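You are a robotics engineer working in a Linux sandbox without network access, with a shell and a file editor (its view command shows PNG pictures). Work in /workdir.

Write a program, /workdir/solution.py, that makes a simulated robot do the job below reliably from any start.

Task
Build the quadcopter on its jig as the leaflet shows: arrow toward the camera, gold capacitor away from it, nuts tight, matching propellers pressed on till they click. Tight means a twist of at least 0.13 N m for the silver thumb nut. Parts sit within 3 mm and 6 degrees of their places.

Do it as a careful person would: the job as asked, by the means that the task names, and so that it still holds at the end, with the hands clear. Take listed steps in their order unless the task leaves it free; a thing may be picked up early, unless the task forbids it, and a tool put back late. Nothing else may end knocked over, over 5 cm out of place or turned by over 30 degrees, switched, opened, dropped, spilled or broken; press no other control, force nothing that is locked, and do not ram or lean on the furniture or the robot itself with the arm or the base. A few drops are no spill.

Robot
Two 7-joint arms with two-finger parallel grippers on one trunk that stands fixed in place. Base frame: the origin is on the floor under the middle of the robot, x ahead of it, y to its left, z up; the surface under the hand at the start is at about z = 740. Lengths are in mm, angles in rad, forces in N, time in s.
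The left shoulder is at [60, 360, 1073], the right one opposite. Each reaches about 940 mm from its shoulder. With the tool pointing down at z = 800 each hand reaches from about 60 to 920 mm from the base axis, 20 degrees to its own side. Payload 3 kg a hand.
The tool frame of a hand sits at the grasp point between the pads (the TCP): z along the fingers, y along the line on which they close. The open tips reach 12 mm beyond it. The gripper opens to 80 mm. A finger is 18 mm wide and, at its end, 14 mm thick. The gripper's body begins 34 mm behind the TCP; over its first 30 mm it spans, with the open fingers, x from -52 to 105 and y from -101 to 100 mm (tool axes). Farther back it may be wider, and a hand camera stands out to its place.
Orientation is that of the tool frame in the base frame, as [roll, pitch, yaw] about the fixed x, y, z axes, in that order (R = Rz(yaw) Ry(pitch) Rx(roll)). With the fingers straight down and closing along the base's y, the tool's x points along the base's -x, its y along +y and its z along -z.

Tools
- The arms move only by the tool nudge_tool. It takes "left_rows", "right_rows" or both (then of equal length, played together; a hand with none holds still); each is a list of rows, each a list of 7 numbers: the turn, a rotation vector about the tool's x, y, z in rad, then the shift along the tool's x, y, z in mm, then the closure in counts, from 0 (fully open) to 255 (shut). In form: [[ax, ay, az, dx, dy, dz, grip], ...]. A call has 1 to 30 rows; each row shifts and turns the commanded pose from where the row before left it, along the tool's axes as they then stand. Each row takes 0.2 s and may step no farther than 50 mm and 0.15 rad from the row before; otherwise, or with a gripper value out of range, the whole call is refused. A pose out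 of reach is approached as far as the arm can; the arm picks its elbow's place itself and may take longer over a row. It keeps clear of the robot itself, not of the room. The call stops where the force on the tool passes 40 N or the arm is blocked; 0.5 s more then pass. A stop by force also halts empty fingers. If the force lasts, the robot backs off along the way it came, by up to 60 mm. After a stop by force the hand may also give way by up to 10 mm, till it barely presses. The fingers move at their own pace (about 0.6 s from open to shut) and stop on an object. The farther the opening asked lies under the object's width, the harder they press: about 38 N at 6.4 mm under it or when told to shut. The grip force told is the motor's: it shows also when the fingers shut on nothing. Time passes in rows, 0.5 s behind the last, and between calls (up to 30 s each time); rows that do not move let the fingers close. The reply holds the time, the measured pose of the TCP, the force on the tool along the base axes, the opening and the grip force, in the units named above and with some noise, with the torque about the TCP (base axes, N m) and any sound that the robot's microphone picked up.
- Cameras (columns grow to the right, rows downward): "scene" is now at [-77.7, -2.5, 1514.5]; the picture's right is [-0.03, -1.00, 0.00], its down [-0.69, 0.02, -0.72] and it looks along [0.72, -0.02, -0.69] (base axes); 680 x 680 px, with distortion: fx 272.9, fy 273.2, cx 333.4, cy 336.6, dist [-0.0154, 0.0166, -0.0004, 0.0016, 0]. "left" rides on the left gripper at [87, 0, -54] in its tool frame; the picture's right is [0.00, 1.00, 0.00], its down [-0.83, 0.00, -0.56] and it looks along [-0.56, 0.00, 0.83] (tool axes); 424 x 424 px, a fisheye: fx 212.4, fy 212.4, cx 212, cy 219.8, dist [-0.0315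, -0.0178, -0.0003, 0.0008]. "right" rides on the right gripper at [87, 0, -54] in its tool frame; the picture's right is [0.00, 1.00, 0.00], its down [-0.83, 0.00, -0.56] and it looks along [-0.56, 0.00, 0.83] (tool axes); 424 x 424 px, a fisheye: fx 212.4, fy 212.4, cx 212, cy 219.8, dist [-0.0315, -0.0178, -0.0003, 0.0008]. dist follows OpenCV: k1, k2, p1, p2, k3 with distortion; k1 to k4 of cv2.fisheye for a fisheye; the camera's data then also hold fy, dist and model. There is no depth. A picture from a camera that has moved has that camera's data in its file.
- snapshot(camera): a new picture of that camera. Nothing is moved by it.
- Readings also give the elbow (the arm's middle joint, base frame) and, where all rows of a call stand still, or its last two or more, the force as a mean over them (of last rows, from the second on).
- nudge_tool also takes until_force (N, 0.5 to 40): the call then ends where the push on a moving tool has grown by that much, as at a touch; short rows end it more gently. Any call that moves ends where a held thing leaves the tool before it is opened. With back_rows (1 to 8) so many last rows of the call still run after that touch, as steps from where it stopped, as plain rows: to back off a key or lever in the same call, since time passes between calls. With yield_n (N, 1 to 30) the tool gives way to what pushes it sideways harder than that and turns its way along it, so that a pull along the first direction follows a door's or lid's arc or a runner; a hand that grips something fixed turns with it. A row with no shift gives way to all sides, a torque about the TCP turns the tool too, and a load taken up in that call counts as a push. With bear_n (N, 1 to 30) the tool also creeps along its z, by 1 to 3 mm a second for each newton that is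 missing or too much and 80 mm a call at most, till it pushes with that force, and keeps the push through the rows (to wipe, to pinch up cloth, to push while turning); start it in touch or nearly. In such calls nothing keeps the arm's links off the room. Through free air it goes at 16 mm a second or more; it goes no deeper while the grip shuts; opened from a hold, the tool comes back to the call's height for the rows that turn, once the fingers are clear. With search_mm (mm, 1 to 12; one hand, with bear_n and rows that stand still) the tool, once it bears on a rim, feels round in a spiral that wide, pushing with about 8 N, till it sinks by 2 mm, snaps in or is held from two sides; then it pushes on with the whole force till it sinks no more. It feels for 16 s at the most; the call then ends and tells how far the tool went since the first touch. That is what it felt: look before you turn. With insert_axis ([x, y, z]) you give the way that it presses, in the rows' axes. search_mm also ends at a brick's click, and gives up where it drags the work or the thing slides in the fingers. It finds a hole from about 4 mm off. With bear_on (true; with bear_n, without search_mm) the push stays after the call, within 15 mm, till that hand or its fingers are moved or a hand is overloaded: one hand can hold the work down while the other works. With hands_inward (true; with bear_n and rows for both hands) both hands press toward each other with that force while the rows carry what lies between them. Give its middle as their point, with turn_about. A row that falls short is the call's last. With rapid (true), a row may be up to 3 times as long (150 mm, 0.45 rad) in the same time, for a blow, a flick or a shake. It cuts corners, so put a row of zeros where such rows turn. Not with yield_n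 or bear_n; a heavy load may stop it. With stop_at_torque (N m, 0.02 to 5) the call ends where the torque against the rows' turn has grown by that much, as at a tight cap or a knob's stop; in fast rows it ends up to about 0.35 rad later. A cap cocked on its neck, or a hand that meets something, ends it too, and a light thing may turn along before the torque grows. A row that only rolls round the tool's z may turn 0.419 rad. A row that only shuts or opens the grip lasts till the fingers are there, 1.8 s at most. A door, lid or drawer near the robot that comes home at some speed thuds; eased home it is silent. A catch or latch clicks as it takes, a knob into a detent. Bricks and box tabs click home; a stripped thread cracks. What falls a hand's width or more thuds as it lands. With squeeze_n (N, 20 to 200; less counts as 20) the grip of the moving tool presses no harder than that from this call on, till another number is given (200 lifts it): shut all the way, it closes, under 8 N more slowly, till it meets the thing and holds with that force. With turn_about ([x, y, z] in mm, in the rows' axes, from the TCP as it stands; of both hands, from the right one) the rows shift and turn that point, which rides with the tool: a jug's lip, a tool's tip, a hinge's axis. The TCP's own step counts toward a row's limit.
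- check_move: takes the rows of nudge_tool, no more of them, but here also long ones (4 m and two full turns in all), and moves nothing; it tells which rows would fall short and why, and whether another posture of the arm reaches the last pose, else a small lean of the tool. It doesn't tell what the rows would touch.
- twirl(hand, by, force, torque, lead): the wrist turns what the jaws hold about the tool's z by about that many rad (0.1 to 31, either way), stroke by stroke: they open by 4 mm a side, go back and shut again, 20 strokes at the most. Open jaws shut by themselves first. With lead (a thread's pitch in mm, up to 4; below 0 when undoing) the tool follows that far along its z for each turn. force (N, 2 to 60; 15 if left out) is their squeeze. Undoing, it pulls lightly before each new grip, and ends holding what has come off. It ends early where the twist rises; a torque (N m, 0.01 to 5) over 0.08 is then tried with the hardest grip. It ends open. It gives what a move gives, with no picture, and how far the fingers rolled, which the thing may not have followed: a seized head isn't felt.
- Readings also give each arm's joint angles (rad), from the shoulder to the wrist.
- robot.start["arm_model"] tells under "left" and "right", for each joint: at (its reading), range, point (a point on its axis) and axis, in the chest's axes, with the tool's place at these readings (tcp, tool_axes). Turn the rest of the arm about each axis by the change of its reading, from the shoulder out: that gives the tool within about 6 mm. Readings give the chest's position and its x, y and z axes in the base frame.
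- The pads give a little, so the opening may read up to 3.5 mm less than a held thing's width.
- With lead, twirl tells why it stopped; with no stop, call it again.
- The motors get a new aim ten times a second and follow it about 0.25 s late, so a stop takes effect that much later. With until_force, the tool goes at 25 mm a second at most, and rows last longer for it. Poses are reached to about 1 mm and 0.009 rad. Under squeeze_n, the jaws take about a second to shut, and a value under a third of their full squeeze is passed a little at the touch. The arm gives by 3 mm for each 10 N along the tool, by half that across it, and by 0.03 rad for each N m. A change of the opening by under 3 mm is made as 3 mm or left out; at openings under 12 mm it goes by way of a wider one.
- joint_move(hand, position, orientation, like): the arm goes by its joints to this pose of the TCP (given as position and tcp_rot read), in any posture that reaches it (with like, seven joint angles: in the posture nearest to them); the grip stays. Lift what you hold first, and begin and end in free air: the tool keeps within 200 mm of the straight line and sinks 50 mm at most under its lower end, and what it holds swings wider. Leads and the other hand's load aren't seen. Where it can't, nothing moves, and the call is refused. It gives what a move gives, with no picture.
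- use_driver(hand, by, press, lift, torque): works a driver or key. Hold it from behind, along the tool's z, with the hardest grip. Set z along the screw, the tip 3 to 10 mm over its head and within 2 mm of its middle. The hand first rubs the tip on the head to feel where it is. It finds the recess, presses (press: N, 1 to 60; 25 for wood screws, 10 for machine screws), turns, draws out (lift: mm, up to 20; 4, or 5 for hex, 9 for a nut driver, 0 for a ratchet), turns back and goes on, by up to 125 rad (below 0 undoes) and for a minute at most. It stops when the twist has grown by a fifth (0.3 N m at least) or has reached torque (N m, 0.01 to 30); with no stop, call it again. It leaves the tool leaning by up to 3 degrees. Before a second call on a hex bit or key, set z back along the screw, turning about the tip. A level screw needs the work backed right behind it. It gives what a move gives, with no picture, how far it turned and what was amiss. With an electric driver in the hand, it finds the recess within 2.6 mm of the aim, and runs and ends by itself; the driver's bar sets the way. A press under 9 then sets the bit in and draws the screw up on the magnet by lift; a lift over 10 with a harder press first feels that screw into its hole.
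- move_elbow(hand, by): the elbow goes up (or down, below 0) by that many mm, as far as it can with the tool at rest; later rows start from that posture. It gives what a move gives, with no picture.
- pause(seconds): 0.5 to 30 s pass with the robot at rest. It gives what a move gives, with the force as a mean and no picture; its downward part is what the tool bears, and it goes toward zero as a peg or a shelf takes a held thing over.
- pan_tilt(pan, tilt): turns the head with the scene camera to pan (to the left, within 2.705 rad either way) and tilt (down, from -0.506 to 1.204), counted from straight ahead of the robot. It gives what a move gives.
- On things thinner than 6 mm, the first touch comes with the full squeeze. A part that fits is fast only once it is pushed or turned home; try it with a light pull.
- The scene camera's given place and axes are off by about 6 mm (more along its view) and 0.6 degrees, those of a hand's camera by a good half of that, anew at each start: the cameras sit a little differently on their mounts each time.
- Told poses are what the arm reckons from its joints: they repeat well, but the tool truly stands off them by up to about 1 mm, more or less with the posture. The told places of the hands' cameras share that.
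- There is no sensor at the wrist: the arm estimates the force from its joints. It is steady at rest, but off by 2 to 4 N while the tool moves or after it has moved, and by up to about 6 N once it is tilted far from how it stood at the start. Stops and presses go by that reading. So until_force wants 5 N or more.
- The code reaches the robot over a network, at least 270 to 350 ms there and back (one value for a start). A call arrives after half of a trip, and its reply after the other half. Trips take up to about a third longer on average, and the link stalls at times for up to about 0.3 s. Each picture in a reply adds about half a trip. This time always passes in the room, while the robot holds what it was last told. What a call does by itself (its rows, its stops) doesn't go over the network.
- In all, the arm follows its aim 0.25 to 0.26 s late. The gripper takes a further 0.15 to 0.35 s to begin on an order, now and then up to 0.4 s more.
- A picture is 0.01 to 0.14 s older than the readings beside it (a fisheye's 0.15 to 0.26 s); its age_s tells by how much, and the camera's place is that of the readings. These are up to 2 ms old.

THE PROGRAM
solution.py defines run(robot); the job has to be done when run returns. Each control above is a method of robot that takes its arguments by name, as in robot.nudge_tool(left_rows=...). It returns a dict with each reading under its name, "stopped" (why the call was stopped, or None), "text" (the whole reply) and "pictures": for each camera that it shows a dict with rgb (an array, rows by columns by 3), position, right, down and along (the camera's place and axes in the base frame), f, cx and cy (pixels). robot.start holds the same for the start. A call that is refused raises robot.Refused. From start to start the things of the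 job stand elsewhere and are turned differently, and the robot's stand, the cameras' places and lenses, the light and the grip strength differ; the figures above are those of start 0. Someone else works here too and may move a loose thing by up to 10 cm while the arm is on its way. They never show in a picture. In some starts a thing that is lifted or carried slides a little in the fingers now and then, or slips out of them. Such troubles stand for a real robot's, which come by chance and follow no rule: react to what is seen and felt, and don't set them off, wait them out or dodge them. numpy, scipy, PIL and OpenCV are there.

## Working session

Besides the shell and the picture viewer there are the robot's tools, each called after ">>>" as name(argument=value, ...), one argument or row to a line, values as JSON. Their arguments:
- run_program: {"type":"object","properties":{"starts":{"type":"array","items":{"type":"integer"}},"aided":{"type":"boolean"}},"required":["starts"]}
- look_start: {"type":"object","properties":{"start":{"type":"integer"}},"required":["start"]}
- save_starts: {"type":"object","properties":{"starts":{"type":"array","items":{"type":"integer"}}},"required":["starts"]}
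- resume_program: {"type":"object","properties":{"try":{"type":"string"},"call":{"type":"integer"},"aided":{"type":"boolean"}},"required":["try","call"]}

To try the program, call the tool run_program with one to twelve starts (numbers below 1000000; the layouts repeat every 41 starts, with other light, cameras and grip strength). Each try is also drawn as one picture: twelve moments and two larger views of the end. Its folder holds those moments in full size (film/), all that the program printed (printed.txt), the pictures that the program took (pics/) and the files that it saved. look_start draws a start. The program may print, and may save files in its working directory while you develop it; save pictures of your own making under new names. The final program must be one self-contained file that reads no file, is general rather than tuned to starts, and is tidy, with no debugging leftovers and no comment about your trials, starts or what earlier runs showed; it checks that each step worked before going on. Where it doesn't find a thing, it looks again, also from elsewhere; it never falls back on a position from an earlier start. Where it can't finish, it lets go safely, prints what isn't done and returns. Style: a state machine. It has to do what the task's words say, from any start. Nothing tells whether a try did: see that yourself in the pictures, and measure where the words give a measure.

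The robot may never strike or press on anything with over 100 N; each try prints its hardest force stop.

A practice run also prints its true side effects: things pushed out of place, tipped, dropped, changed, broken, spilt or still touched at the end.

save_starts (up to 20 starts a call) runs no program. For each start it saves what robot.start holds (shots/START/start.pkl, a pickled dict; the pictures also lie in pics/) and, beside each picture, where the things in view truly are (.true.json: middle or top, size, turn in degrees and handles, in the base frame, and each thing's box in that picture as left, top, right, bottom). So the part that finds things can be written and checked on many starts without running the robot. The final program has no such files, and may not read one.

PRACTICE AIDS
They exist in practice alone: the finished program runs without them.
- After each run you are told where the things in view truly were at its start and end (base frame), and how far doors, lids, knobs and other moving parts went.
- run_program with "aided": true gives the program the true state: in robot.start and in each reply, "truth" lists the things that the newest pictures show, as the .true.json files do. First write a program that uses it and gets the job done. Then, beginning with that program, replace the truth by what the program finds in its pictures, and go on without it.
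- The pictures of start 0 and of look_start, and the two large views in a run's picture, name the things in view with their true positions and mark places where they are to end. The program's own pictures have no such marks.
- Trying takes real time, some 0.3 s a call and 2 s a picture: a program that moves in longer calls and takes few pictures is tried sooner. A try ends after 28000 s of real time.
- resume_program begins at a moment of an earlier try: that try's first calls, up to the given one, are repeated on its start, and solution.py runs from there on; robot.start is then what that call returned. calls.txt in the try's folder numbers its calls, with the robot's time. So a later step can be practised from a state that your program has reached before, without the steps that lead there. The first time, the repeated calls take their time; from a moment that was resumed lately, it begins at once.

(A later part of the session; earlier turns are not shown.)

```bash
cd /workdir && cat src/a_geom.py src/b_models.py
```

```text
import itertools
from contextlib import suppress
from dataclasses import dataclass
from functools import cached_property, lru_cache

import cv2
import numpy as np
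from scipy.spatial import cKDTree
from scipy.spatial.transform import Rotation

# ---------------------------------------------------------------- poses (4 x 4 matrices, mm)


def pose(position=(0, 0, 0), rotation=None):
    matrix = np.eye(4)
    matrix[:3, 3] = position
    if rotation is not None:
        matrix[:3, :3] = rotation
    return matrix


def spin(vector):
    """A pure turn by a rotation vector."""
    return pose(rotation=Rotation.from_rotvec(vector).as_matrix())


def flat(x, y, z=0.0, yaw=0.0):
    """An upright pose."""
    return pose((x, y, z)) @ spin((0, 0, yaw))


def step(vector):
    """A pose from three shifts and a rotation vector."""
    return pose(vector[:3]) @ spin(vector[3:])


def step_of(matrix):
    return np.append(matrix[:3, 3], Rotation.from_matrix(matrix[:3, :3]).as_rotvec())


def inv(matrix):
    back = matrix[:3, :3].T
    return pose(-back @ matrix[:3, 3], back)


def apply(matrix, points):
    return np.asarray(points, float) @ matrix[:3, :3].T + matrix[:3, 3]


def yaw_of(matrix):
    return float(np.arctan2(matrix[1, 0], matrix[0, 0]))


def wrap(angle, period=2 * np.pi):
    return (angle + period / 2) % period - period / 2


def raised(matrix, height):
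    return pose((0, 0, height)) @ matrix


def length(vector):
    return np.linalg.norm(vector, axis=-1)


def about(matrix, point, change):
    """The pose after a change in the base's axes that is made about this point of it."""
    pivot = apply(matrix, point)
    return pose(pivot) @ change @ pose(-pivot) @ matrix


def tilt_of(matrix):
    return float(np.arccos(np.clip(matrix[2, 2], -1, 1)))


def righted(matrix, point, share=1.0):
    """The pose with a share of its tilt taken out, about this point of it."""
    axis = np.cross(matrix[:3, 2], (0, 0, 1)) + (1e-9, 0, 0)
    return about(matrix, point, spin(axis / length(axis) * tilt_of(matrix) * share))


# ---------------------------------------------------------------- shapes


class Solid:
    """A convex prism or frustum: two rings of corners, joined by side faces, of one stuff."""

    def __init__(self, low, high, stuff, smooth=False):
        self.low, self.high = np.asarray(low, float), np.asarray(high, float)
        self.stuff, self.smooth = stuff, smooth
        self.corners = np.vstack([self.low, self.high])
        self.middle = self.corners.mean(0)
        self.radius = length(self.corners - self.middle).max()
        along = np.roll(self.low + self.high, -1, 0) - self.low - self.high
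        caps = [np.cross(ring - self.middle, np.roll(ring, -1, 0) - self.middle).sum(0)
                for ring in (self.low, self.high)]
        normals = np.vstack([np.cross(along, self.high - self.low), caps])
        anchors = np.vstack([self.low, self.low[:1], self.high[:1]])
        normals *= (np.sign(((anchors - self.middle) * normals).sum(1)) / length(normals))[:, None]
        self.normals, self.offsets = normals, (self.corners @ normals.T).max(0)

    def moved(self, matrix):
        return Solid(apply(matrix, self.low), apply(matrix, self.high), self.stuff, self.smooth)

    def entry(self, origin, rays):
        """How far each ray goes before it enters the solid (inf: it misses)."""
        far = np.full(len(rays), np.inf)
        toward = self.middle - origin
        near = np.flatnonzero(toward @ toward - (rays @ toward) ** 2 < self.radius ** 2)
        if len(near):
            slope = rays[near] @ self.normals.T
            reach = (self.offsets - self.normals @ origin) / np.where(slope == 0, 1e-12, slope)
            enter = np.where(slope < 0, reach, -np.inf).max(1)
            leave = np.where(slope >= 0, reach, np.inf).min(1)
            far[near] = np.where((enter <= leave) & (enter > 0), enter, np.inf)
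        return far

    def gap(self, points):
        """A lower bound of each point's distance from the solid (below 0: inside)."""
        return (points @ self.normals.T - self.offsets).max(1)

    def normals_at(self, points):
        return self.normals[(points @ self.normals.T - self.offsets).argmax(-1)]

    def wires(self):
        """Points along its edges, at most 4 mm apart."""
        n = len(self.low)
        every = max(n // 8, 1)
        pairs = [(ring[i], ring[(i + every) % n]) for ring in (self.low, self.high) for i in range(0, n, every)]
        pairs += list(zip(self.low[::every], self.high[::every]))
        return np.vstack([np.linspace(a, b, int(length(b - a) / 4) + 1, endpoint=False) for a, b in pairs])

    def outlines(self, eye):
        """The edges that can show from eye, each as a chain of corner numbers."""
        n = len(self.low)
        ring = np.append(np.arange(n), 0)
        faces_eye = self.normals[:n] @ eye > self.offsets[:n]
        before = np.roll(faces_eye, 1)
        uprights = np.flatnonzero(faces_eye != before if self.smooth else faces_eye | before)
        return [ring, ring + n] + [np.array([i, i + n]) for i in uprights]


def prism(outline, z0, z1, stuff, smooth=False):
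    outline = np.asarray(outline, float)
    low, high = (np.column_stack([outline, np.full(len(outline), z)]) for z in (z0, z1))
    return Solid(low, high, stuff, smooth)


def box(x0, x1, y0, y1, z0, z1, stuff):
    return prism([(x0, y0), (x1, y0), (x1, y1), (x0, y1)], z0, z1, stuff)


def rod(x, y, radius, z0, z1, stuff, top_radius=None, sides=32):
    angles = np.arange(sides) * 2 * np.pi / sides
    rings = [np.column_stack([x + r * np.cos(angles), y + r * np.sin(angles), np.full(sides, z)])
             for r, z in ((radius, z0), (top_radius or radius, z1))]
    return Solid(*rings, stuff, smooth=True)


def rounded_square(half, corner, z0, z1, stuff):
    outline = [((half - corner) * np.sign(np.cos(q * np.pi / 2 + 0.7)) + corner * np.cos(angle),
                (half - corner) * np.sign(np.sin(q * np.pi / 2 + 0.7)) + corner * np.sin(angle))
               for q in range(4) for angle in (q + np.linspace(0, 1, 6)) * np.pi / 2]
    return prism(outline, z0, z1, stuff, smooth=True)


# ---------------------------------------------------------------- what the things look like

# Brightness and two hues (see tint), then the spread of the brightness and of the hues.
LOOKS = {
    "vague": (0, 0, 0, 1e3, 1e3),
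    "table": (-0.74, -0.051, -0.067, 0.3, 0.018),
    "wood": (-0.7, 0.065, 0.12, 0.35, 0.028),
    "paper": (-0.15, 0.004, 0.02, 0.25, 0.02),
    "grey": (-0.42, -0.004, -0.005, 0.27, 0.014),
    "black": (-1.42, 0.005, 0.005, 0.3, 0.033),
    "pad": (-1.12, -0.004, -0.005, 0.22, 0.02),
    "finger": (-0.04, -0.005, -0.005, 0.22, 0.018),
    "steel": (-0.3, 0, 0, 0.4, 0.02),
    "silver": (-0.23, 0.005, 0.012, 0.3, 0.022),
    "white": (-0.05, 0.004, 0.02, 0.27, 0.02),
    "gold": (-0.42, 0.088, 0.263, 0.3, 0.04),
    "amber": (-0.55, 0.158, 0.194, 0.3, 0.04),
    "green": (-0.62, -0.2, 0.17, 0.33, 0.05),
    "orange": (-0.5, 0.255, 0.228, 0.33, 0.05),
    "red": (-1.3, 0.37, 0.205, 0.38, 0.105),
    "blue": (-1.0, -0.06, -0.165, 0.3, 0.05),
    "board": (-0.91, -0.175, 0.04, 0.3, 0.05),
    "hole": (-1.8, 0.07, 0.08, 0.45, 0.1),
}

CORNERS = [(1, 1), (1, -1), (-1, -1), (-1, 1)]
BOLT, BOLT_TOP = 32.0, 71.5
PIN, PIN_TOP = 15.25, 50.0
FRAME_TOP = 22.0
MOTOR_OUT = 124.8
TRAY_TOP = 8.0


def jig_solids():
    """The jig with the frame on it. The origin is on the table; the frame's camera looks along -x."""
    solids = [box(-49.9, 49.9, -49.9, 49.9, 0, 18, "grey"),
              rounded_square(41.9, 8.4, 18, FRAME_TOP, "black"),
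              box(40, 73.3, -11.6, 11.6, 18, FRAME_TOP, "black"),
              box(51.9, 73.8, -8, 8, 20.1, 29.4, "gold"),
              box(-77.4, -40, -14.4, 14.4, 18, FRAME_TOP, "black"),
              box(-74, -53, -10, 10, 20, 40, "black"),
              box(-86, -74, -7, 7, 22, 37, "vague")]
    for side in (1, -1):
        solids += [box(-24, 24, 42.2 * side, 49 * side, 18, 24.3, "grey"),
                   box(-74.8, -52.1, 9.8 * side, 13.5 * side, FRAME_TOP, 41.5, "amber")]
    for sx, sy in CORNERS:
        outward = flat(0, 0, 0, np.arctan2(sy, sx))
        solids += [box(42.2 * sx, 49 * sx, 15.9 * sy, 26.1 * sy, 18, 24.3, "grey"),
                   box(50, 113.6, -11, 11, 0, 4.8, "grey").moved(outward),
                   box(112.6, 134.7, -10.9, 10.9, 0, 21.2, "grey").moved(outward),
                   rod(sx * BOLT, sy * BOLT, 2.56, FRAME_TOP, 60.4, "vague", sides=12),
                   rod(sx * BOLT, sy * BOLT, 2.69, 60.4, 71.2, "steel", sides=12),
                   rod(sx * PIN, sy * PIN, 1.36, FRAME_TOP, 36, "vague", sides=12),
                   rod(sx * PIN, sy * PIN, 1.36, 36, 49.8, "steel", sides=12)]
    return solids


def arm_solids(colour):
    """A motor arm. The origin is under the motor's shaft; the bar points along -x."""
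    return [box(-111.8, -10, -7.5, 7.5, 0, 5.95, "black"),
            box(-43, -26.8, -7.67, 7.67, -0.1, 6.8, colour),
            rod(0, 0, 13.4, 0, 18.8, "black"),
            rod(0, 0, 14.06, 18.8, 21.9, colour),
            rod(0, 0, 14.06, 21.9, 23.8, colour, top_radius=12.1),
            rod(0, 0, 10.5, 23.8, 23.85, "vague", sides=12),
            rod(0, 0, 1.94, 23.8, 32, "steel", sides=12),
            rod(BOLT * 2 ** 0.5 - MOTOR_OUT, 0, 2.43, 5.95, 5.97, "hole", sides=16),
            rod(PIN * 2 ** 0.5 - MOTOR_OUT, 0, 1.46, 5.95, 5.97, "hole", sides=16)]


def propeller_solids(colour, blade_pitch):
    edge = [(7, 3.85), (14, 6.42), (23, 8.22), (34, 8.86), (45, 7.45), (55, 5.3), (62.7, 1.73)]
    blade = prism(edge + [(x, -y) for x, y in edge[::-1]], -0.4, 0.4, colour, smooth=True)
    hub = [(0, 8.58), (14.06, 8.58), (17, 6.71), (19, 4.05), (19.94, 2)]
    return ([rod(0, 0, r0, z0, z1, colour, top_radius=r1) for (z0, r0), (z1, r1) in zip(hub, hub[1:])]
            + [blade.moved(flat(0, 0, 6.2, yaw) @ spin((blade_pitch, 0, 0))) for yaw in (0, np.pi)])


def grommets(height):
    return [solid for sx, sy in CORNERS for solid in (
        rod(sx * PIN, sy * PIN, 3.45, 0, height, "gold", sides=16),
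        rod(sx * PIN, sy * PIN, 1.62, height, height + 0.02, "hole", sides=12))]


def speed_controller_solids():
    """The gold capacitor lies toward +x."""
    capacitor = rod(0, 0, 3.86, -8.84, 8.84, "gold", sides=16)
    return [rounded_square(20.9, 3.4, 4.1, 5.9, "blue"),
            box(-9.94, 9.94, -20.95, 20.95, 5.9, 8.87, "white"),
            capacitor.moved(pose((25.2, 0, 5.3)) @ spin((np.pi / 2, 0, 0)))] + grommets(9.75)


def flight_controller_solids():
    """The arrow points toward -x."""
    return [rounded_square(19.4, 3.5, 3.7, 5.6, "board"),
            box(-7.07, 7.07, 12.9, 19.55, 5.6, 8.9, "white"),
            box(-7.07, 7.07, -19.55, -12.9, 5.6, 8.9, "white"),
            box(-5.7, 5.3, -3.17, 3.17, 5.6, 5.8, "white"),
            prism([(-5.7, -8.43), (-5.7, 8.43), (-17.2, 0)], 5.6, 5.8, "white"),
            box(8.05, 15.9, -3.93, 3.93, 5.6, 6.4, "black")] + grommets(9.5)


def plate_solids():
    return ([rounded_square(40.6, 7.7, 0, 3.5, "black"), rod(0, 0, 12.06, 3.5, 13.85, "white"),
             rod(0, 0, 12.06, 13.85, 15.1, "white", top_radius=11.06)]
            + [rod(sx * BOLT, sy * BOLT, 2.6, 3.5, 3.52, "vague", sides=16) for sx, sy in CORNERS])


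def bore(radius, height):
    return [rod(0, 0, radius, z, z + 0.02, "hole", sides=16) for z in (-0.02, height)]


def sleeve_solids():
    return [rod(0, 0, 5.77, 0, 30.1, "red")] + bore(2.53, 30.1)


def nut_solids():
    return [rod(0, 0, 5.5, 0, 5, "silver"), rod(0, 0, 9.14, 5, 15.1, "silver")] + bore(2.59, 15.1)


@dataclass(frozen=True)
class Hold:
    """A place on a part where the fingers can take it."""
    width: float                # between the fingers
    depth: float                # how high over the part's foot the finger tips end
    along: float = 0            # where along the part's x
    headings: tuple = (0,)      # how the hand may be turned against the part, in degrees
    cost: float = 0


@dataclass(eq=False)
class Kind:
    name: str
    solids: list
    mark: str                   # the stuff by which it is spotted
    mark_area: float
    period: float               # the turn after which it looks the same (0: it is round)
    holds: tuple = ()
    sway: float = 0.35          # how far it may lean from standing or lying, once it has fallen
    reversible: bool = False

    @cached_property
    def frame(self):
        """Points along all its edges."""
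        return np.vstack([solid.wires() for solid in self.solids])

    @cached_property
    def middle(self):
        return (self.frame.min(0) + self.frame.max(0)) / 2

    @cached_property
    def size(self):
        return length(self.frame - self.middle).max()

    @cached_property
    def skin(self):
        """Points on its surface, with their normals and stuffs. Small patches get more than their share."""
        even = np.arange(60000)[:, None] * 1.2207440846 ** -np.arange(1.0, 4) % 1
        points = self.frame.min(0) - 1 + even * (np.ptp(self.frame, axis=0) + 2)
        gaps = np.array([solid.gap(points) for solid in self.solids]).T
        found = {}
        for point, gap in zip(points[np.abs(gaps.min(1) - 0.3) < 0.3], gaps[np.abs(gaps.min(1) - 0.3) < 0.3]):
            solid = self.solids[gap.argmin()]
            normal = solid.normals_at(point)
            if solid.stuff not in ("vague", "hole"):
                found.setdefault(solid.stuff, []).append((point - gap.min() * normal, normal))
        scale = 200 / sum(len(patch) ** 0.6 for patch in found.values())
        chosen = [(*sample, stuff) for stuff, patch in found.items()
                  for sample in patch[:round(scale * len(patch) ** 0.6)]]
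        return [np.array(column) for column in zip(*chosen)]

    def turns(self):
        """The turns that leave it as it is."""
        return [flat(0, 0, 0, yaw) for yaw in np.arange(0, 2 * np.pi - 0.01, self.period or np.pi / 12)]

    def like(self, place, wanted):
        """The pose that is the same as place for such a part, and nearest to the wanted one."""
        yaw = yaw_of(inv(place) @ wanted)
        return place @ flat(0, 0, 0, yaw - wrap(yaw, self.period) if self.period else yaw)

    def way_up(self, place):
        if self.reversible and place[2, 2] < 0:
            return about(place, self.middle, spin(np.pi * place[:3, 0]))
        return place


def motor_arm(colour):
    bar = [Hold(15, depth, along, (0, 180), 0.7 * (depth > 0) + abs(along + 48) / 10)
           for depth in (-3, 1.4) for along in (-48, -54, -42)]
    return Kind(f"{colour} motor arm", arm_solids(colour), colour, 450, 2 * np.pi,
                (*bar, Hold(27.5, 7.5, 0, (90, 270), 12)))


def propeller(colour, blade_pitch):
    return Kind(f"{colour} propeller", propeller_solids(colour, blade_pitch), colour, 1300, np.pi,
                (Hold(17.2, 3, 0, (0, 12, -12, 22, -22)), Hold(17.2, 6, 0, (0, 22, -22, 30, -30), 5),
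                 Hold(17.2, 9.5, 0, (90, 50, 130), 14)))


JIG = Kind("jig", jig_solids(), "gold", 400, 2 * np.pi)
STAND = [solid for solid in JIG.solids if solid.stuff == "grey"]
FRAME = [solid for solid in JIG.solids if solid not in STAND]
ARMS = {colour: motor_arm(colour) for colour in ("green", "orange")}
PROPELLERS = {"green": propeller("green", -0.33), "orange": propeller("orange", 0.33)}
SPEED_CONTROLLER = Kind("speed controller", speed_controller_solids(), "white", 700, 2 * np.pi,
                        (Hold(41.8, 1.5, 0, (0, 180)),))
FLIGHT_CONTROLLER = Kind("flight controller", flight_controller_solids(), "board", 700, 2 * np.pi,
                         (*(Hold(39, 1.5, along, (0, 180), abs(along) / 8) for along in (0, -5, 5)),
                          Hold(38.8, 1.5, 0, (90, 270), 3)))
SLEEVE = Kind("red sleeve", sleeve_solids(), "red", 280, 0, (Hold(11.5, 14),), reversible=True)
PLATE = Kind("top plate", plate_solids(), "white", 520, np.pi / 2, (Hold(24.1, 4.8, 0, (0, 20, -20, 45)),))
NUT = Kind("thumb nut", nut_solids(), "silver", 230, 0, (Hold(18.3, 5.5),), sway=0)
KINDS = [*ARMS.values(), *PROPELLERS.values(), PLATE, SPEED_CONTROLLER, FLIGHT_CONTROLLER, SLEEVE, NUT]


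@dataclass(eq=False)
class Thing:
    kind: Kind
    place: np.ndarray

    @property
    def shape(self):
        return self.place, self.kind.solids

    @property
    def middle(self):
        return apply(self.place, self.kind.middle)

    @property
    def frame(self):
        return apply(self.place, self.kind.frame)


@dataclass(eq=False)
class Step:
    """A part to fit."""
    name: str
    kind: Kind
    seat: np.ndarray            # where its foot ends
    post: float                 # how far the posts that take it stand out there
    play: float = 2.5           # how high over its seat it may stop when it is put on
    base: "Step" = None         # the step whose part carries this one, where the jig doesn't
    fast: bool = True           # false as long as it has yet to be tightened or clicked
    part: Thing = None          # the part, once it sits there


def leaflet():
    """The steps of the leaflet, in its order."""
    arms, sleeves, nuts, propellers = [], [], [], []
    arm_top = FRAME_TOP + 6

    def on_jig(name, kind, seat, post_top=BOLT_TOP, **more):
        return Step(name, kind, seat, post_top - seat[2, 3], **more)

    for (sx, sy), corner in zip(CORNERS, ("far left", "far right", "near right", "near left")):
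        colour = "green" if sx == sy else "orange"
        outward = flat(0, 0, FRAME_TOP, np.arctan2(sy, sx))
        arms.append(on_jig(f"{corner} motor arm", ARMS[colour], outward @ flat(MOTOR_OUT, 0)))
        sleeves.append(on_jig(f"{corner} sleeve", SLEEVE, flat(sx * BOLT, sy * BOLT, arm_top)))
        nuts.append(on_jig(f"{corner} nut", NUT, flat(sx * BOLT, sy * BOLT, arm_top + 33.5), play=6.5, fast=False))
        propellers.append(Step(f"{corner} propeller", PROPELLERS[colour], flat(0, 0, 24), 9, 4, arms[-1], False))
    boards = [on_jig(kind.name, kind, flat(0, 0, foot), PIN_TOP)
              for kind, foot in ((SPEED_CONTROLLER, arm_top), (FLIGHT_CONTROLLER, arm_top + 9.8))]
    plate = on_jig(PLATE.name, PLATE, flat(0, 0, arm_top + 30))
    # The far left propeller goes on last, as it would be in the way of a hand that reaches behind the jig.
    return arms + boards + sleeves + [plate] + nuts + propellers[1:] + propellers[:1]


@lru_cache(maxsize=64)
def hand_solids(gap):
    """The hand as its own camera sees it, in the tool's frame."""
    solids = [box(-14.1, 14.1, -100, 100, -90, -33.55, "finger")]
    for side in (1, -1):
        def ring(half, inner, outer, z):
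            return [(x, side * (gap / 2 + y), z) for x, y in
                    ((0.2 - half, inner), (0.2 + half, inner), (0.2 + half, outer), (0.2 - half, outer))]

        solids += [Solid(ring(8.75, 0, 3, -4.7), ring(8.75, 0, 3, 10.65), "vague"),
                   Solid(ring(8.7, 3, 9.4, -4.65), ring(8.7, 3, 9.4, 10.6), "pad"),
                   Solid(ring(8.7, 9.4, 14.4, -5), ring(8.7, 9.4, 14.4, 10.7), "finger"),
                   Solid(ring(9.1, 8, 15.5, -5), ring(10.25, 18, 26.1, -22.75), "finger"),
                   Solid(ring(10.4, 11.6, 25.2, -34), ring(10.4, 11.6, 25.2, -22.75), "finger")]
    return solids


@lru_cache(maxsize=64)
def hand_hull(narrow, wide):
    """The room that the hand takes, in the tool's frame, with the fingers anywhere between two gaps."""
    lens = prism([(68, -60), (90, -44), (106, -64), (86, -84)], -16, 16, "black")
    solids = [box(-21, 21, -101, 101, -110, -33.5, "finger"), box(-53, 0, -28, 28, -100, -45, "black"),
              lens.moved(spin((np.pi / 2, 0, 0))), box(0, 90, -8, 8, -100, -62, "black"),
              rod(0, 0, 50, -260, -95, "finger", sides=12)]
    for side in (1, -1):
        inner, outer = side * narrow / 2, side * (wide / 2 + 15.5)
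        link = prism([(inner, -5), (outer, -5), (outer + 11 * side, -22), (outer + 11 * side, -34), (inner, -34)],
                     -10.5, 10.5, "finger")
        solids += [box(-9, 9, inner, outer, -6, 12, "pad"),
                   link.moved(pose(rotation=[[0, 0, 1], [1, 0, 0], [0, 1, 0]]))]
    return solids
```

```bash
cd /workdir && cat src/c_vision.py
```

```text
# ---------------------------------------------------------------- seeing

STUFFS = list(LOOKS)
UNKNOWN = len(STUFFS)
LOOK_TABLE = np.array([*LOOKS.values(), LOOKS["vague"]])
UPWARD = 0.25       # silver mirrors its surroundings, and shows its own colour only where it faces up this much
AGREED = 0.45       # the share of a shape's edges that have to be found
# The turns that leave a part upright, on its side in eight directions, or upside down.
ATTITUDES = ([(0, 0, 0)] + [np.pi / 2 * np.array([np.cos(way), np.sin(way), 0]) for way in np.arange(8) * np.pi / 4]
             + [(np.pi, 0, 0)])
MOUNT = pose((86.6, 0, -53.4), Rotation.from_matrix([[0, -0.8268, -0.5625], [1, 0, 0], [0, -0.5625, 0.8268]])
             .as_matrix())


def tint(rgb):
    """Brightness and two hues of colours that are scaled to the gripper's white."""
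    red, green, blue = np.moveaxis(np.maximum(rgb, 0), -1, 0)
    total = red + green + blue + 0.25
    return np.stack([np.log(total / 3.25), (red - green) / total, ((red + green) / 2 - blue) / total], -1)


def misfit(tints, stuff):
    """How unlike the stuffs (by number) these tints are, in squared spreads."""
    looks = LOOK_TABLE[stuff]
    return (((tints - looks[..., :3]) / looks[..., [3, 4, 4]]) ** 2).sum(-1)


class View:
    """One picture of a hand's fisheye, with where the hand stood and what is accounted for in it."""

    def __init__(self, picture, gap, mount):
        axes = np.array([picture[name] for name in ("right", "down", "along")], float).T
        self.tool = pose(picture["position"], Rotation.from_matrix(axes).as_matrix()) @ inv(MOUNT)
        self.camera = self.tool @ mount
        self.hand = (self.tool, hand_solids(round(gap, 1)))
        self.focal = np.array([picture["f"], picture["fy"]], float)
        self.centre = np.array([picture["cx"], picture["cy"]], float)
        self.bend = np.append(np.array(picture["dist"], float)[::-1], 1.0)
        rgb = np.asarray(picture["rgb"], np.float32)
        body = self.pixels([(20, y, -46) for y in range(-30, 31, 2)], MOUNT).round().astype(int)
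        self.rgb = rgb / np.median(cv2.blur(rgb, (5, 5))[body[:, 1], body[:, 0]], axis=0)
        self.tints = tint(cv2.GaussianBlur(self.rgb, (0, 0), 0.8))
        self.matches = {}
        self.size = rgb.shape[1::-1]
        grid = np.stack(np.meshgrid(*(np.arange(0.5, size, 2) for size in self.size)), -1)
        self.fan = self.rays(grid) @ self.camera[:3, :3]
        self.depth = self._enlarged(np.where(self.inside(grid, 3), np.inf, 0))
        self.known = np.maximum(self.match("table"), self.match("wood"))
        self.explain([self.hand])

    def _enlarged(self, image):
        return cv2.resize(image.astype(np.float32), self.size, interpolation=cv2.INTER_NEAREST)

    def explain(self, scene):
        """Note what the scene's things hide (depth) and which colours they account for (known)."""
        rays = self.fan.reshape(-1, 3) @ self.camera[:3, :3].T
        depth, stuff = (self._enlarged(found.reshape(self.fan.shape[:2])) for found in self.cast(rays, scene))
        self.depth = np.minimum(self.depth, depth)
        for number in np.unique(stuff[stuff != UNKNOWN]).astype(int):
            region = cv2.dilate((stuff == number).astype(np.uint8), np.ones((5, 5)))
            self.known = np.maximum(self.known, region * self.match(STUFFS[number]))

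    def cells(self, points):
        """The rows and columns of the pixels that show these points."""
        pixels = np.clip(self.pixels(points) + 0.5, 0, np.array(self.size) - 1).astype(int)
        return pixels[..., 1], pixels[..., 0]

    def shows(self, point, within=450):
        return self.depth[self.cells(point)] > 0 and length(point - self.camera[:3, 3]) < within

    def pixels(self, points, camera=None):
        local = apply(inv(self.camera if camera is None else camera), points)
        off = length(local[..., :2]) + 1e-9
        angle = np.arctan2(off, local[..., 2])
        bent = angle * np.polyval(self.bend, np.minimum(angle, 1.5) ** 2)
        return self.centre + self.focal * local[..., :2] * (bent / off)[..., None]

    def rays(self, pixels):
        plane = (pixels - self.centre) / self.focal
        bent = length(plane) + 1e-9
        angle = bent
        for _ in range(8):
            angle = bent / np.polyval(self.bend, np.minimum(angle, 1.5) ** 2)
        local = np.concatenate([plane * (np.sin(angle) / bent)[..., None], np.cos(angle)[..., None]], -1)
        return local @ self.camera[:3, :3].T

    def point(self, pixels, height):
        """Where the pixels' rays reach that height."""
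        eye, rays = self.camera[:3, 3], self.rays(np.asarray(pixels, float))
        return eye + rays * ((height - eye[2]) / np.minimum(rays[..., 2], -0.05))[..., None]

    def inside(self, pixels, margin=0):
        return ((length((pixels - self.centre) / self.focal) < 1 - margin / self.focal[0])
                & (pixels > margin).all(-1) & (pixels < np.array(self.size) - 1 - margin).all(-1))

    def colours(self, pixels):
        grid = np.asarray(pixels, np.float32).reshape(len(pixels), -1, 2)
        found = cv2.remap(self.rgb, grid[..., 0], grid[..., 1], cv2.INTER_CUBIC)
        return found.reshape(*pixels.shape[:-1], 3)

    def match(self, stuff):
        """How well each pixel fits a stuff, from 0 to 1."""
        if stuff not in self.matches:
            self.matches[stuff] = 1 / (1 + (misfit(self.tints, STUFFS.index(stuff)) / 9) ** 2)
        return self.matches[stuff]

    def cast(self, rays, scene):
        """Depth and stuff of what each ray meets first among the scene's (pose, solids)."""
        depth, stuff = np.full(len(rays), np.inf), np.full(len(rays), UNKNOWN)
        for place, solids in scene:
            eye, local = apply(inv(place), self.camera[:3, 3]), rays @ place[:3, :3]
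            for solid in solids:
                far = solid.entry(eye, local)
                nearer = far < depth
                depth[nearer], stuff[nearer] = far[nearer], STUFFS.index(solid.stuff)
                if solid.stuff == "silver":
                    upward = solid.normals_at(eye + local[nearer] * far[nearer, None]) @ place[2, :3]
                    stuff[np.flatnonzero(nearer)[upward < UPWARD]] = STUFFS.index("vague")
        return depth, stuff


class Edges:
    """The visible edges of a shape in a view, and where the picture really shows them."""

    def __init__(self, view, place, solids, others, reach):
        self.view = view
        self._sample(place, solids)
        self._keep_visible(place, [(place, solids)] + others, reach)
        self.expected = len(self.points)
        self.weights = np.zeros(0)
        if self.expected:
            self._measure(reach)

    def _sample(self, place, solids):
        eye = apply(inv(place), self.view.camera[:3, 3])
        corners = np.vstack([solid.corners for solid in solids])
        pixels = self.view.pixels(apply(place, corners))
        first, starts, ends, shares = 0, [], [], []
        for solid in solids:
            for chain in solid.outlines(eye):
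                chain = chain + first
                run = np.append(0, np.cumsum(length(np.diff(pixels[chain], axis=0)) + 1e-6))
                marks = np.arange(1.0, run[-1], 2.0)
                link = np.searchsorted(run, marks) - 1
                share = (marks - run[link]) / (run[link + 1] - run[link])
                clear = solid.smooth | (np.minimum(marks - run[link], run[link + 1] - marks) > 1.5)
                starts.append(chain[link][clear])
                ends.append(chain[link + 1][clear])
                shares.append(share[clear])
            first += len(solid.corners)
        self.starts, self.ends, self.shares = (np.concatenate(part) for part in (starts, ends, shares))
        along = corners[self.ends] - corners[self.starts]
        self.points = corners[self.starts] + self.shares[:, None] * along
        self.pixels = self.view.pixels(apply(place, self.points))
        way = self.view.pixels(apply(place, self.points + 0.01 * along)) - self.pixels
        self.normals = way[:, ::-1] * (1, -1) / (length(way)[:, None] + 1e-12)
        self.sides = np.zeros((len(way), 2), int)

    def _keep(self, mask):
        for name in ("starts", "ends", "shares", "points", "pixels", "normals", "sides"):
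            setattr(self, name, getattr(self, name)[mask])

    def _keep_visible(self, place, scene, reach):
        self._keep(self.view.inside(self.pixels, reach + 4))
        beside = np.array([-2.2, -0.4, 0, 0.4, 2.2])[:, None, None]
        rays = self.view.rays(self.pixels + beside * self.normals).reshape(-1, 3)
        depth, stuff = (found.reshape(5, -1) for found in self.view.cast(rays, scene))
        in_front = depth[2] > length(apply(place, self.points) - self.view.camera[:3, 3]) - 0.4
        self.sides = stuff[[1, 3]].T
        self._keep(in_front & (stuff[0] == stuff[1]) & (stuff[3] == stuff[4]) & (stuff[1] != stuff[3])
                   & (stuff != STUFFS.index("vague")).all(0))

    def _measure(self, reach):
        across = np.arange(-reach - 3, reach + 3.1, 0.5)
        line = self.pixels[:, None] + across[:, None] * self.normals[:, None]
        way = self.normals[:, None, ::-1] * (1, -1)
        profile = sum(self.view.colours(line + shift * way) for shift in (-1, 0, 1)) / 3
        before, after = profile[:, :-8], profile[:, 8:]
        change = after - before
        slope = ((profile[:, 5:-3] - profile[:, 3:-5] + 0.5 * (profile[:, 6:-2] - profile[:, 2:-6]))
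                 * change).sum(-1) / (length(change) + 1e-6)
        tints = tint(before), tint(after)
        cost, swapped = (sum(np.minimum(misfit(tints[i], self.sides[:, [order[i]]]), 30) for i in (0, 1))
                         for order in ((0, 1), (1, 0)))
        peak = (slope >= np.roll(slope, 1, 1)) & (slope > np.roll(slope, -1, 1)) & (slope > 0.04)
        peak[:, [0, 1, -2, -1]] = False
        score = ((peak & (cost < 16) & (cost < swapped - 1)) * np.sqrt(np.abs(slope))
                 * np.exp(-cost / 16 - (across[4:-4] / reach) ** 2 / 2))
        rows, best = np.arange(len(score)), np.clip(score.argmax(1), 2, score.shape[1] - 3)
        low, top, high = (slope[rows, best + shift] for shift in (-1, 0, 1))
        offset = across[4:-4][best] + 0.25 * (low - high) / np.minimum(low - 2 * top + high, -1e-6)
        found = score[rows, best] > 0
        self.pixels = self.pixels + offset[:, None] * self.normals
        self.weights = np.minimum(top / 0.25, 1.0)[found]
        self._keep(found)

    def errors(self, place, camera=None):
        """How far, in pixels, the shape's edges lie from the measured ones."""
        return ((self.view.pixels(apply(place, self.points), camera) - self.pixels) * self.normals).sum(1)


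def solve(errors, edges, values, spreads, reach):
    """Robust least squares of the edges' errors; the values are drawn toward zero within their spreads."""
    weights = np.concatenate([edge.weights for edge in edges])
    tolerance = max(reach / 2.5, 0.8)
    now = errors(values)
    slopes = np.column_stack([(errors(values + delta) - now) / 1e-3 for delta in np.diag(spreads * 1e-3)])
    change = np.zeros(len(values))
    for _ in range(8):
        trust = weights / (1 + ((now + slopes @ change) / tolerance) ** 2) ** 2
        normal = slopes.T @ (trust[:, None] * slopes) + np.eye(len(values))
        change = -np.linalg.solve(normal, slopes.T @ (trust * now) + values / spreads)
    agreed = (np.abs(now + slopes @ change) < 1).sum() / max(sum(edge.expected for edge in edges), 20)
    return values + spreads * change, agreed


def refine(views, place, solids, others, spreads, axes=None, reaches=(6, 4, 2.5, 2)):
    """The pose near place at which the shape's edges fit the views, and the share of them that do.
    The spreads tell how far it may shift along the axes (or else its own) and turn about them."""
    axes = place if axes is None else axes

    def moved(change):
        return axes @ step(change) @ inv(axes) @ place

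    values, spreads = np.zeros(6), np.array(spreads, float)
    for reach in reaches:
        edges = [Edges(view, moved(values), solids, [view.hand] + others, reach) for view in views]
        values, agreed = solve(lambda now: np.concatenate([edge.errors(moved(now)) for edge in edges]),
                               edges, values, spreads, reach)
    return moved(values), agreed


def evidence(views, kind, places):
    """For each pose: by how much a part there would account better for the views, over how much of them,
    and over how much if nothing hid it."""
    points, normals, stuffs = kind.skin
    turns = places[:, :3, :3].transpose(0, 2, 1)
    points, normals = points @ turns + places[:, None, :3, 3], normals @ turns
    names, layers = np.unique(stuffs, return_inverse=True)
    plain = (stuffs != "silver") | (normals[..., 2] > UPWARD)
    sums = np.zeros((3, len(places)))
    for view in views:
        sight = points - view.camera[:3, 3]
        far = np.sqrt(np.einsum("...i,...i", sight, sight))
        facing = np.maximum(-np.einsum("...i,...i", normals, sight) / far, 0)
        area = plain * facing / np.maximum(far.mean(1, keepdims=True), 80) ** 2
        rows, columns = view.cells(points)
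        seen = area * (view.depth[rows, columns] > far - 3)
        gain = np.array([view.match(name) for name in names])[layers, rows, columns] - view.known[rows, columns]
        sums += [(seen * gain).sum(1), seen.sum(1), area.sum(1)]
    return sums


def likeness(views, kind, place):
    """How well the views show the part at this place, from -1 to 1 (None: it is mostly out of sight)."""
    sums = np.array([evidence([view], kind, place[None])[:, 0] for view in views]).reshape(-1, 3)
    gain, seen, _ = sums[sums[:, 1] > 0.5 * sums[:, 2]].sum(0)
    return gain / seen if seen else None


def climb(views, kind, places, floor, sway=0.0):
    """The best pose that is bred from these, in finer and finer steps; its tilt may change if there is a sway."""
    rng, places = np.random.default_rng(0), np.array(places)
    freedom = np.array([sway > 0, sway > 0, 1]) * min(2.5 / kind.size, 0.03)
    for spread in np.geomspace(8, 0.6, 9):
        heights = places[:, 2, :3] @ kind.skin[0].T
        places[:, 2, 3] = np.maximum(np.minimum(places[:, 2, 3], floor + 105 - heights.max(1)), floor - heights.min(1))
        best = places[np.argsort(-evidence(views, kind, places)[0])[:12]]
        places = np.repeat(best, 160 // len(best), 0)
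        steps = rng.normal(size=(len(places), 6)) * spread * rng.uniform(0.2, 1.2, (len(places), 1))
        middles = places[:, :3, :3] @ kind.middle + places[:, :3, 3] + steps[:, :3]
        places[:, :3, :3] = Rotation.from_rotvec(steps[:, 3:] * freedom).as_matrix() @ places[:, :3, :3]
        places[:, :3, 3] = middles - places[:, :3, :3] @ kind.middle
        places = np.concatenate([best, places])
    return best[0]


def stands_alone(views, kind, place):
    """Whether what lies round the part is accounted for, so that it isn't just a piece of something larger."""
    angles = np.linspace(0, 2 * np.pi, 40)
    ring = apply(place, kind.middle) + (kind.size + 6) * np.column_stack([np.cos(angles), np.sin(angles), 0 * angles])
    known = np.concatenate([view.known[view.cells(ring)][view.depth[view.cells(ring)] > 100] for view in views])
    return known.sum() > 0.5 * len(known)


def pinpoint(views, kind, places, others, table, sway=0.0):
    """The pose near these that fits the views best, and the share of its edges that agree (0: it isn't there)."""
    place = climb(views, kind, places, table - 1, sway)
    if (likeness(views, kind, place) or 0) < 0.15 or not stands_alone(views, kind, place):
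        return place, 0
    spreads = [3, 3, 3, sway / 3 + 1e-5, sway / 3 + 1e-5, 0.1]
    fits = [refine(views, place, kind.solids, others, spreads, pose(apply(place, kind.middle)))]
    if kind.period > np.pi:
        # Its front and its back may look much alike.
        place = fits[0][0] @ flat(0, 0, 0, np.pi)
        fits.append(refine(views, place, kind.solids, others, spreads, pose(apply(place, kind.middle))))
    return max(fits, key=lambda fit: fit[1] + (likeness(views, kind, fit[0]) or 0))


def patches(view, kind, table):
    """Roughly where the patches of a kind's colour lie that nothing accounts for."""
    mask = (view.match(kind.mark) - view.known > 0.4) & (view.depth > 0)
    _, _, stats, middles = cv2.connectedComponentsWithStats(mask.astype(np.uint8))
    for middle, area in zip(middles[1:], stats[1:, cv2.CC_STAT_AREA]):
        point = view.point(middle, table + 20)
        scale = view.focal[0] / length(point - view.camera[:3, 3])
        around = tuple(slice(max(int(at - 70 * scale), 0), int(at + 70 * scale) + 1) for at in middle[::-1])
        if view.shows(point) and 0.15 < area / scale ** 2 / kind.mark_area < 4 and view.known[around].mean() > 0.4:
            yield point


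def guesses(kind, eye, point, table, attitude, sway):
    """Poses of a part that has a patch of its colour on the ray through this point, within sway of the attitude."""
    rng, count = np.random.default_rng(0), 700
    turns = (Rotation.from_rotvec(rng.normal(size=(count, 3)) * sway) * Rotation.from_rotvec(attitude)
             * Rotation.from_rotvec(rng.uniform(0, 2 * np.pi, (count, 1)) * (0, 0, 1)))
    anchors = turns.apply(rng.choice([solid.middle for solid in kind.solids if solid.stuff == kind.mark], count))
    places = np.tile(np.eye(4), (count, 1, 1))
    places[:, :3, :3] = turns.as_matrix()
    lowest = (places[:, 2, :3] @ kind.skin[0].T).min(1)
    levels = table + BOLT_TOP * rng.uniform(size=count) ** 2 + anchors[:, 2] - lowest
    places[:, :3, 3] = eye + (point - eye) * ((levels - eye[2]) / (point[2] - eye[2]))[:, None] - anchors
    return places


def discover(views, kind, others, table, tumbled=False):
    """The parts of a kind that the views show beside the others: upright ones, or in any attitude."""
    attitudes = [((0, 0, 0), 0.0)] + [(attitude, kind.sway) for attitude in ATTITUDES if tumbled]
    found, tried = [], []
    for view in views:
        for point in list(patches(view, kind, table)):
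            if view.known[view.cells(point)] > 0.5 or any(length(point - other) < 8 for other in tried):
                continue
            tried.append(point)
            showing, best = [one for one in views if one.shows(point)], (None, AGREED)
            for attitude, sway in attitudes:
                fit = pinpoint(showing, kind, guesses(kind, view.camera[:3, 3], point, table, attitude, sway),
                               others, table, sway)
                if fit[1] > best[1]:
                    best = fit[0], fit[1] + 0.04
            if best[0] is not None:
                found.append(Thing(kind, kind.way_up(best[0])))
                others = others + [found[-1].shape]
                for one in views:
                    one.explain(others[-1:])
    return found


def calibrate(views, jig):
    """How the camera sits on the hand, and where the jig stands, from views of the jig and the fingers."""
    seen = []
    for view in views:
        rough = climb([view], JIG, [jig], jig[2, 3] - 8)
        place, agreed = refine([view], rough, JIG.solids, [], [6, 6, 6, 0.03, 0.03, 0.05], reaches=(9, 6, 4, 2.5))
        if agreed > AGREED:
            seen.append(Edges(view, place, JIG.solids, [view.hand], 2))
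    if len(seen) < 4:
        return None
    values = np.zeros(10 + 3 * len(seen))
    spreads = np.array([4] * 3 + [0.01] * 3 + [10, 10, 1, 0.1] + [0.3] * 3 * len(seen))
    fingers = []

    def errors(now):
        mount, place = MOUNT @ step(now[:6]), jig @ flat(*now[6:10])
        return np.concatenate(
            [edge.errors(place, pose(shift) @ edge.view.tool @ mount)
             for edge, shift in zip(seen, now[10:].reshape(-1, 3))]
            + [edge.errors(np.eye(4), mount) for edge in fingers])

    for reach in (40, 15, 5, 5, 3, 2):
        values, agreed = solve(errors, seen + fingers, values, spreads, reach)
        for view in views:
            view.camera = view.tool @ MOUNT @ step(values[:6])
        if reach <= 5:
            fingers = [Edges(edge.view, *edge.view.hand, [], reach) for edge in seen[:3]]
    return (MOUNT @ step(values[:6]), jig @ flat(*values[6:10])) if agreed > AGREED else None


class Ground:
    """A map of the table's plane: where it is bare, where wood lies and where the leaflet stands."""

    CELL = 5.0

    def __init__(self, height):
        cells = np.meshgrid(np.arange(450, 1200, self.CELL), np.arange(-700, 700, self.CELL), [height], indexing="ij")
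        self.points = np.stack(cells, -1)[:, :, 0]
        self.shares = {stuff: np.zeros(self.points.shape[:2]) for stuff in ("table", "wood", "paper")}
        self.range = np.full(self.points.shape[:2], 520.0)

    def add(self, view):
        """Take over the cells that this view shows about as closely as any before."""
        cells, far = view.cells(self.points), length(self.points - view.camera[:3, 3])
        clear = cv2.erode(np.isinf(view.depth).astype(np.uint8), np.ones((5, 5))) > 0
        better = clear[cells] & (far < self.range + 30)
        self.range[better] = far[better]
        for stuff, share in self.shares.items():
            share[better] = view.match(stuff)[cells][better]

    def _areas(self, stuff, gaps, least):
        mask = cv2.morphologyEx((self.shares[stuff] > 0.5).astype(np.uint8), cv2.MORPH_CLOSE, np.ones((gaps, gaps)))
        return cv2.morphologyEx(mask, cv2.MORPH_OPEN, np.ones((least, least))) > 0

    def cells(self, points):
        cells = np.round((points - self.points[0, 0])[:, :2] / self.CELL).astype(int)
        return tuple(np.clip(cells, 0, np.array(self.range.shape) - 1).T)

    def bare(self, points):
        """How far the table is bare round each cell, and free of these points."""
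        mask = self._areas("table", 3, 3).astype(np.uint8)
        mask[self.cells(points)] = 0
        return cv2.distanceTransform(mask, cv2.DIST_L2, 5) * self.CELL

    def wood(self):
        """Points just under the top of the tray and of the rack's board."""
        return self.points[self._areas("wood", 3, 3)] + (0, 0, TRAY_TOP - 2.5)

    def leaflet(self, behind):
        """Points on the face of the leaflet, which leans back."""
        paper = self._areas("paper", 5, 9) & (self.points[..., 0] > behind)
        foot = self.points[paper & (paper.cumsum(0) == 1)]
        return (foot[:, None] + np.arange(0, 300, 8)[:, None] * (0.25, 0, 1)).reshape(-1, 3)
```

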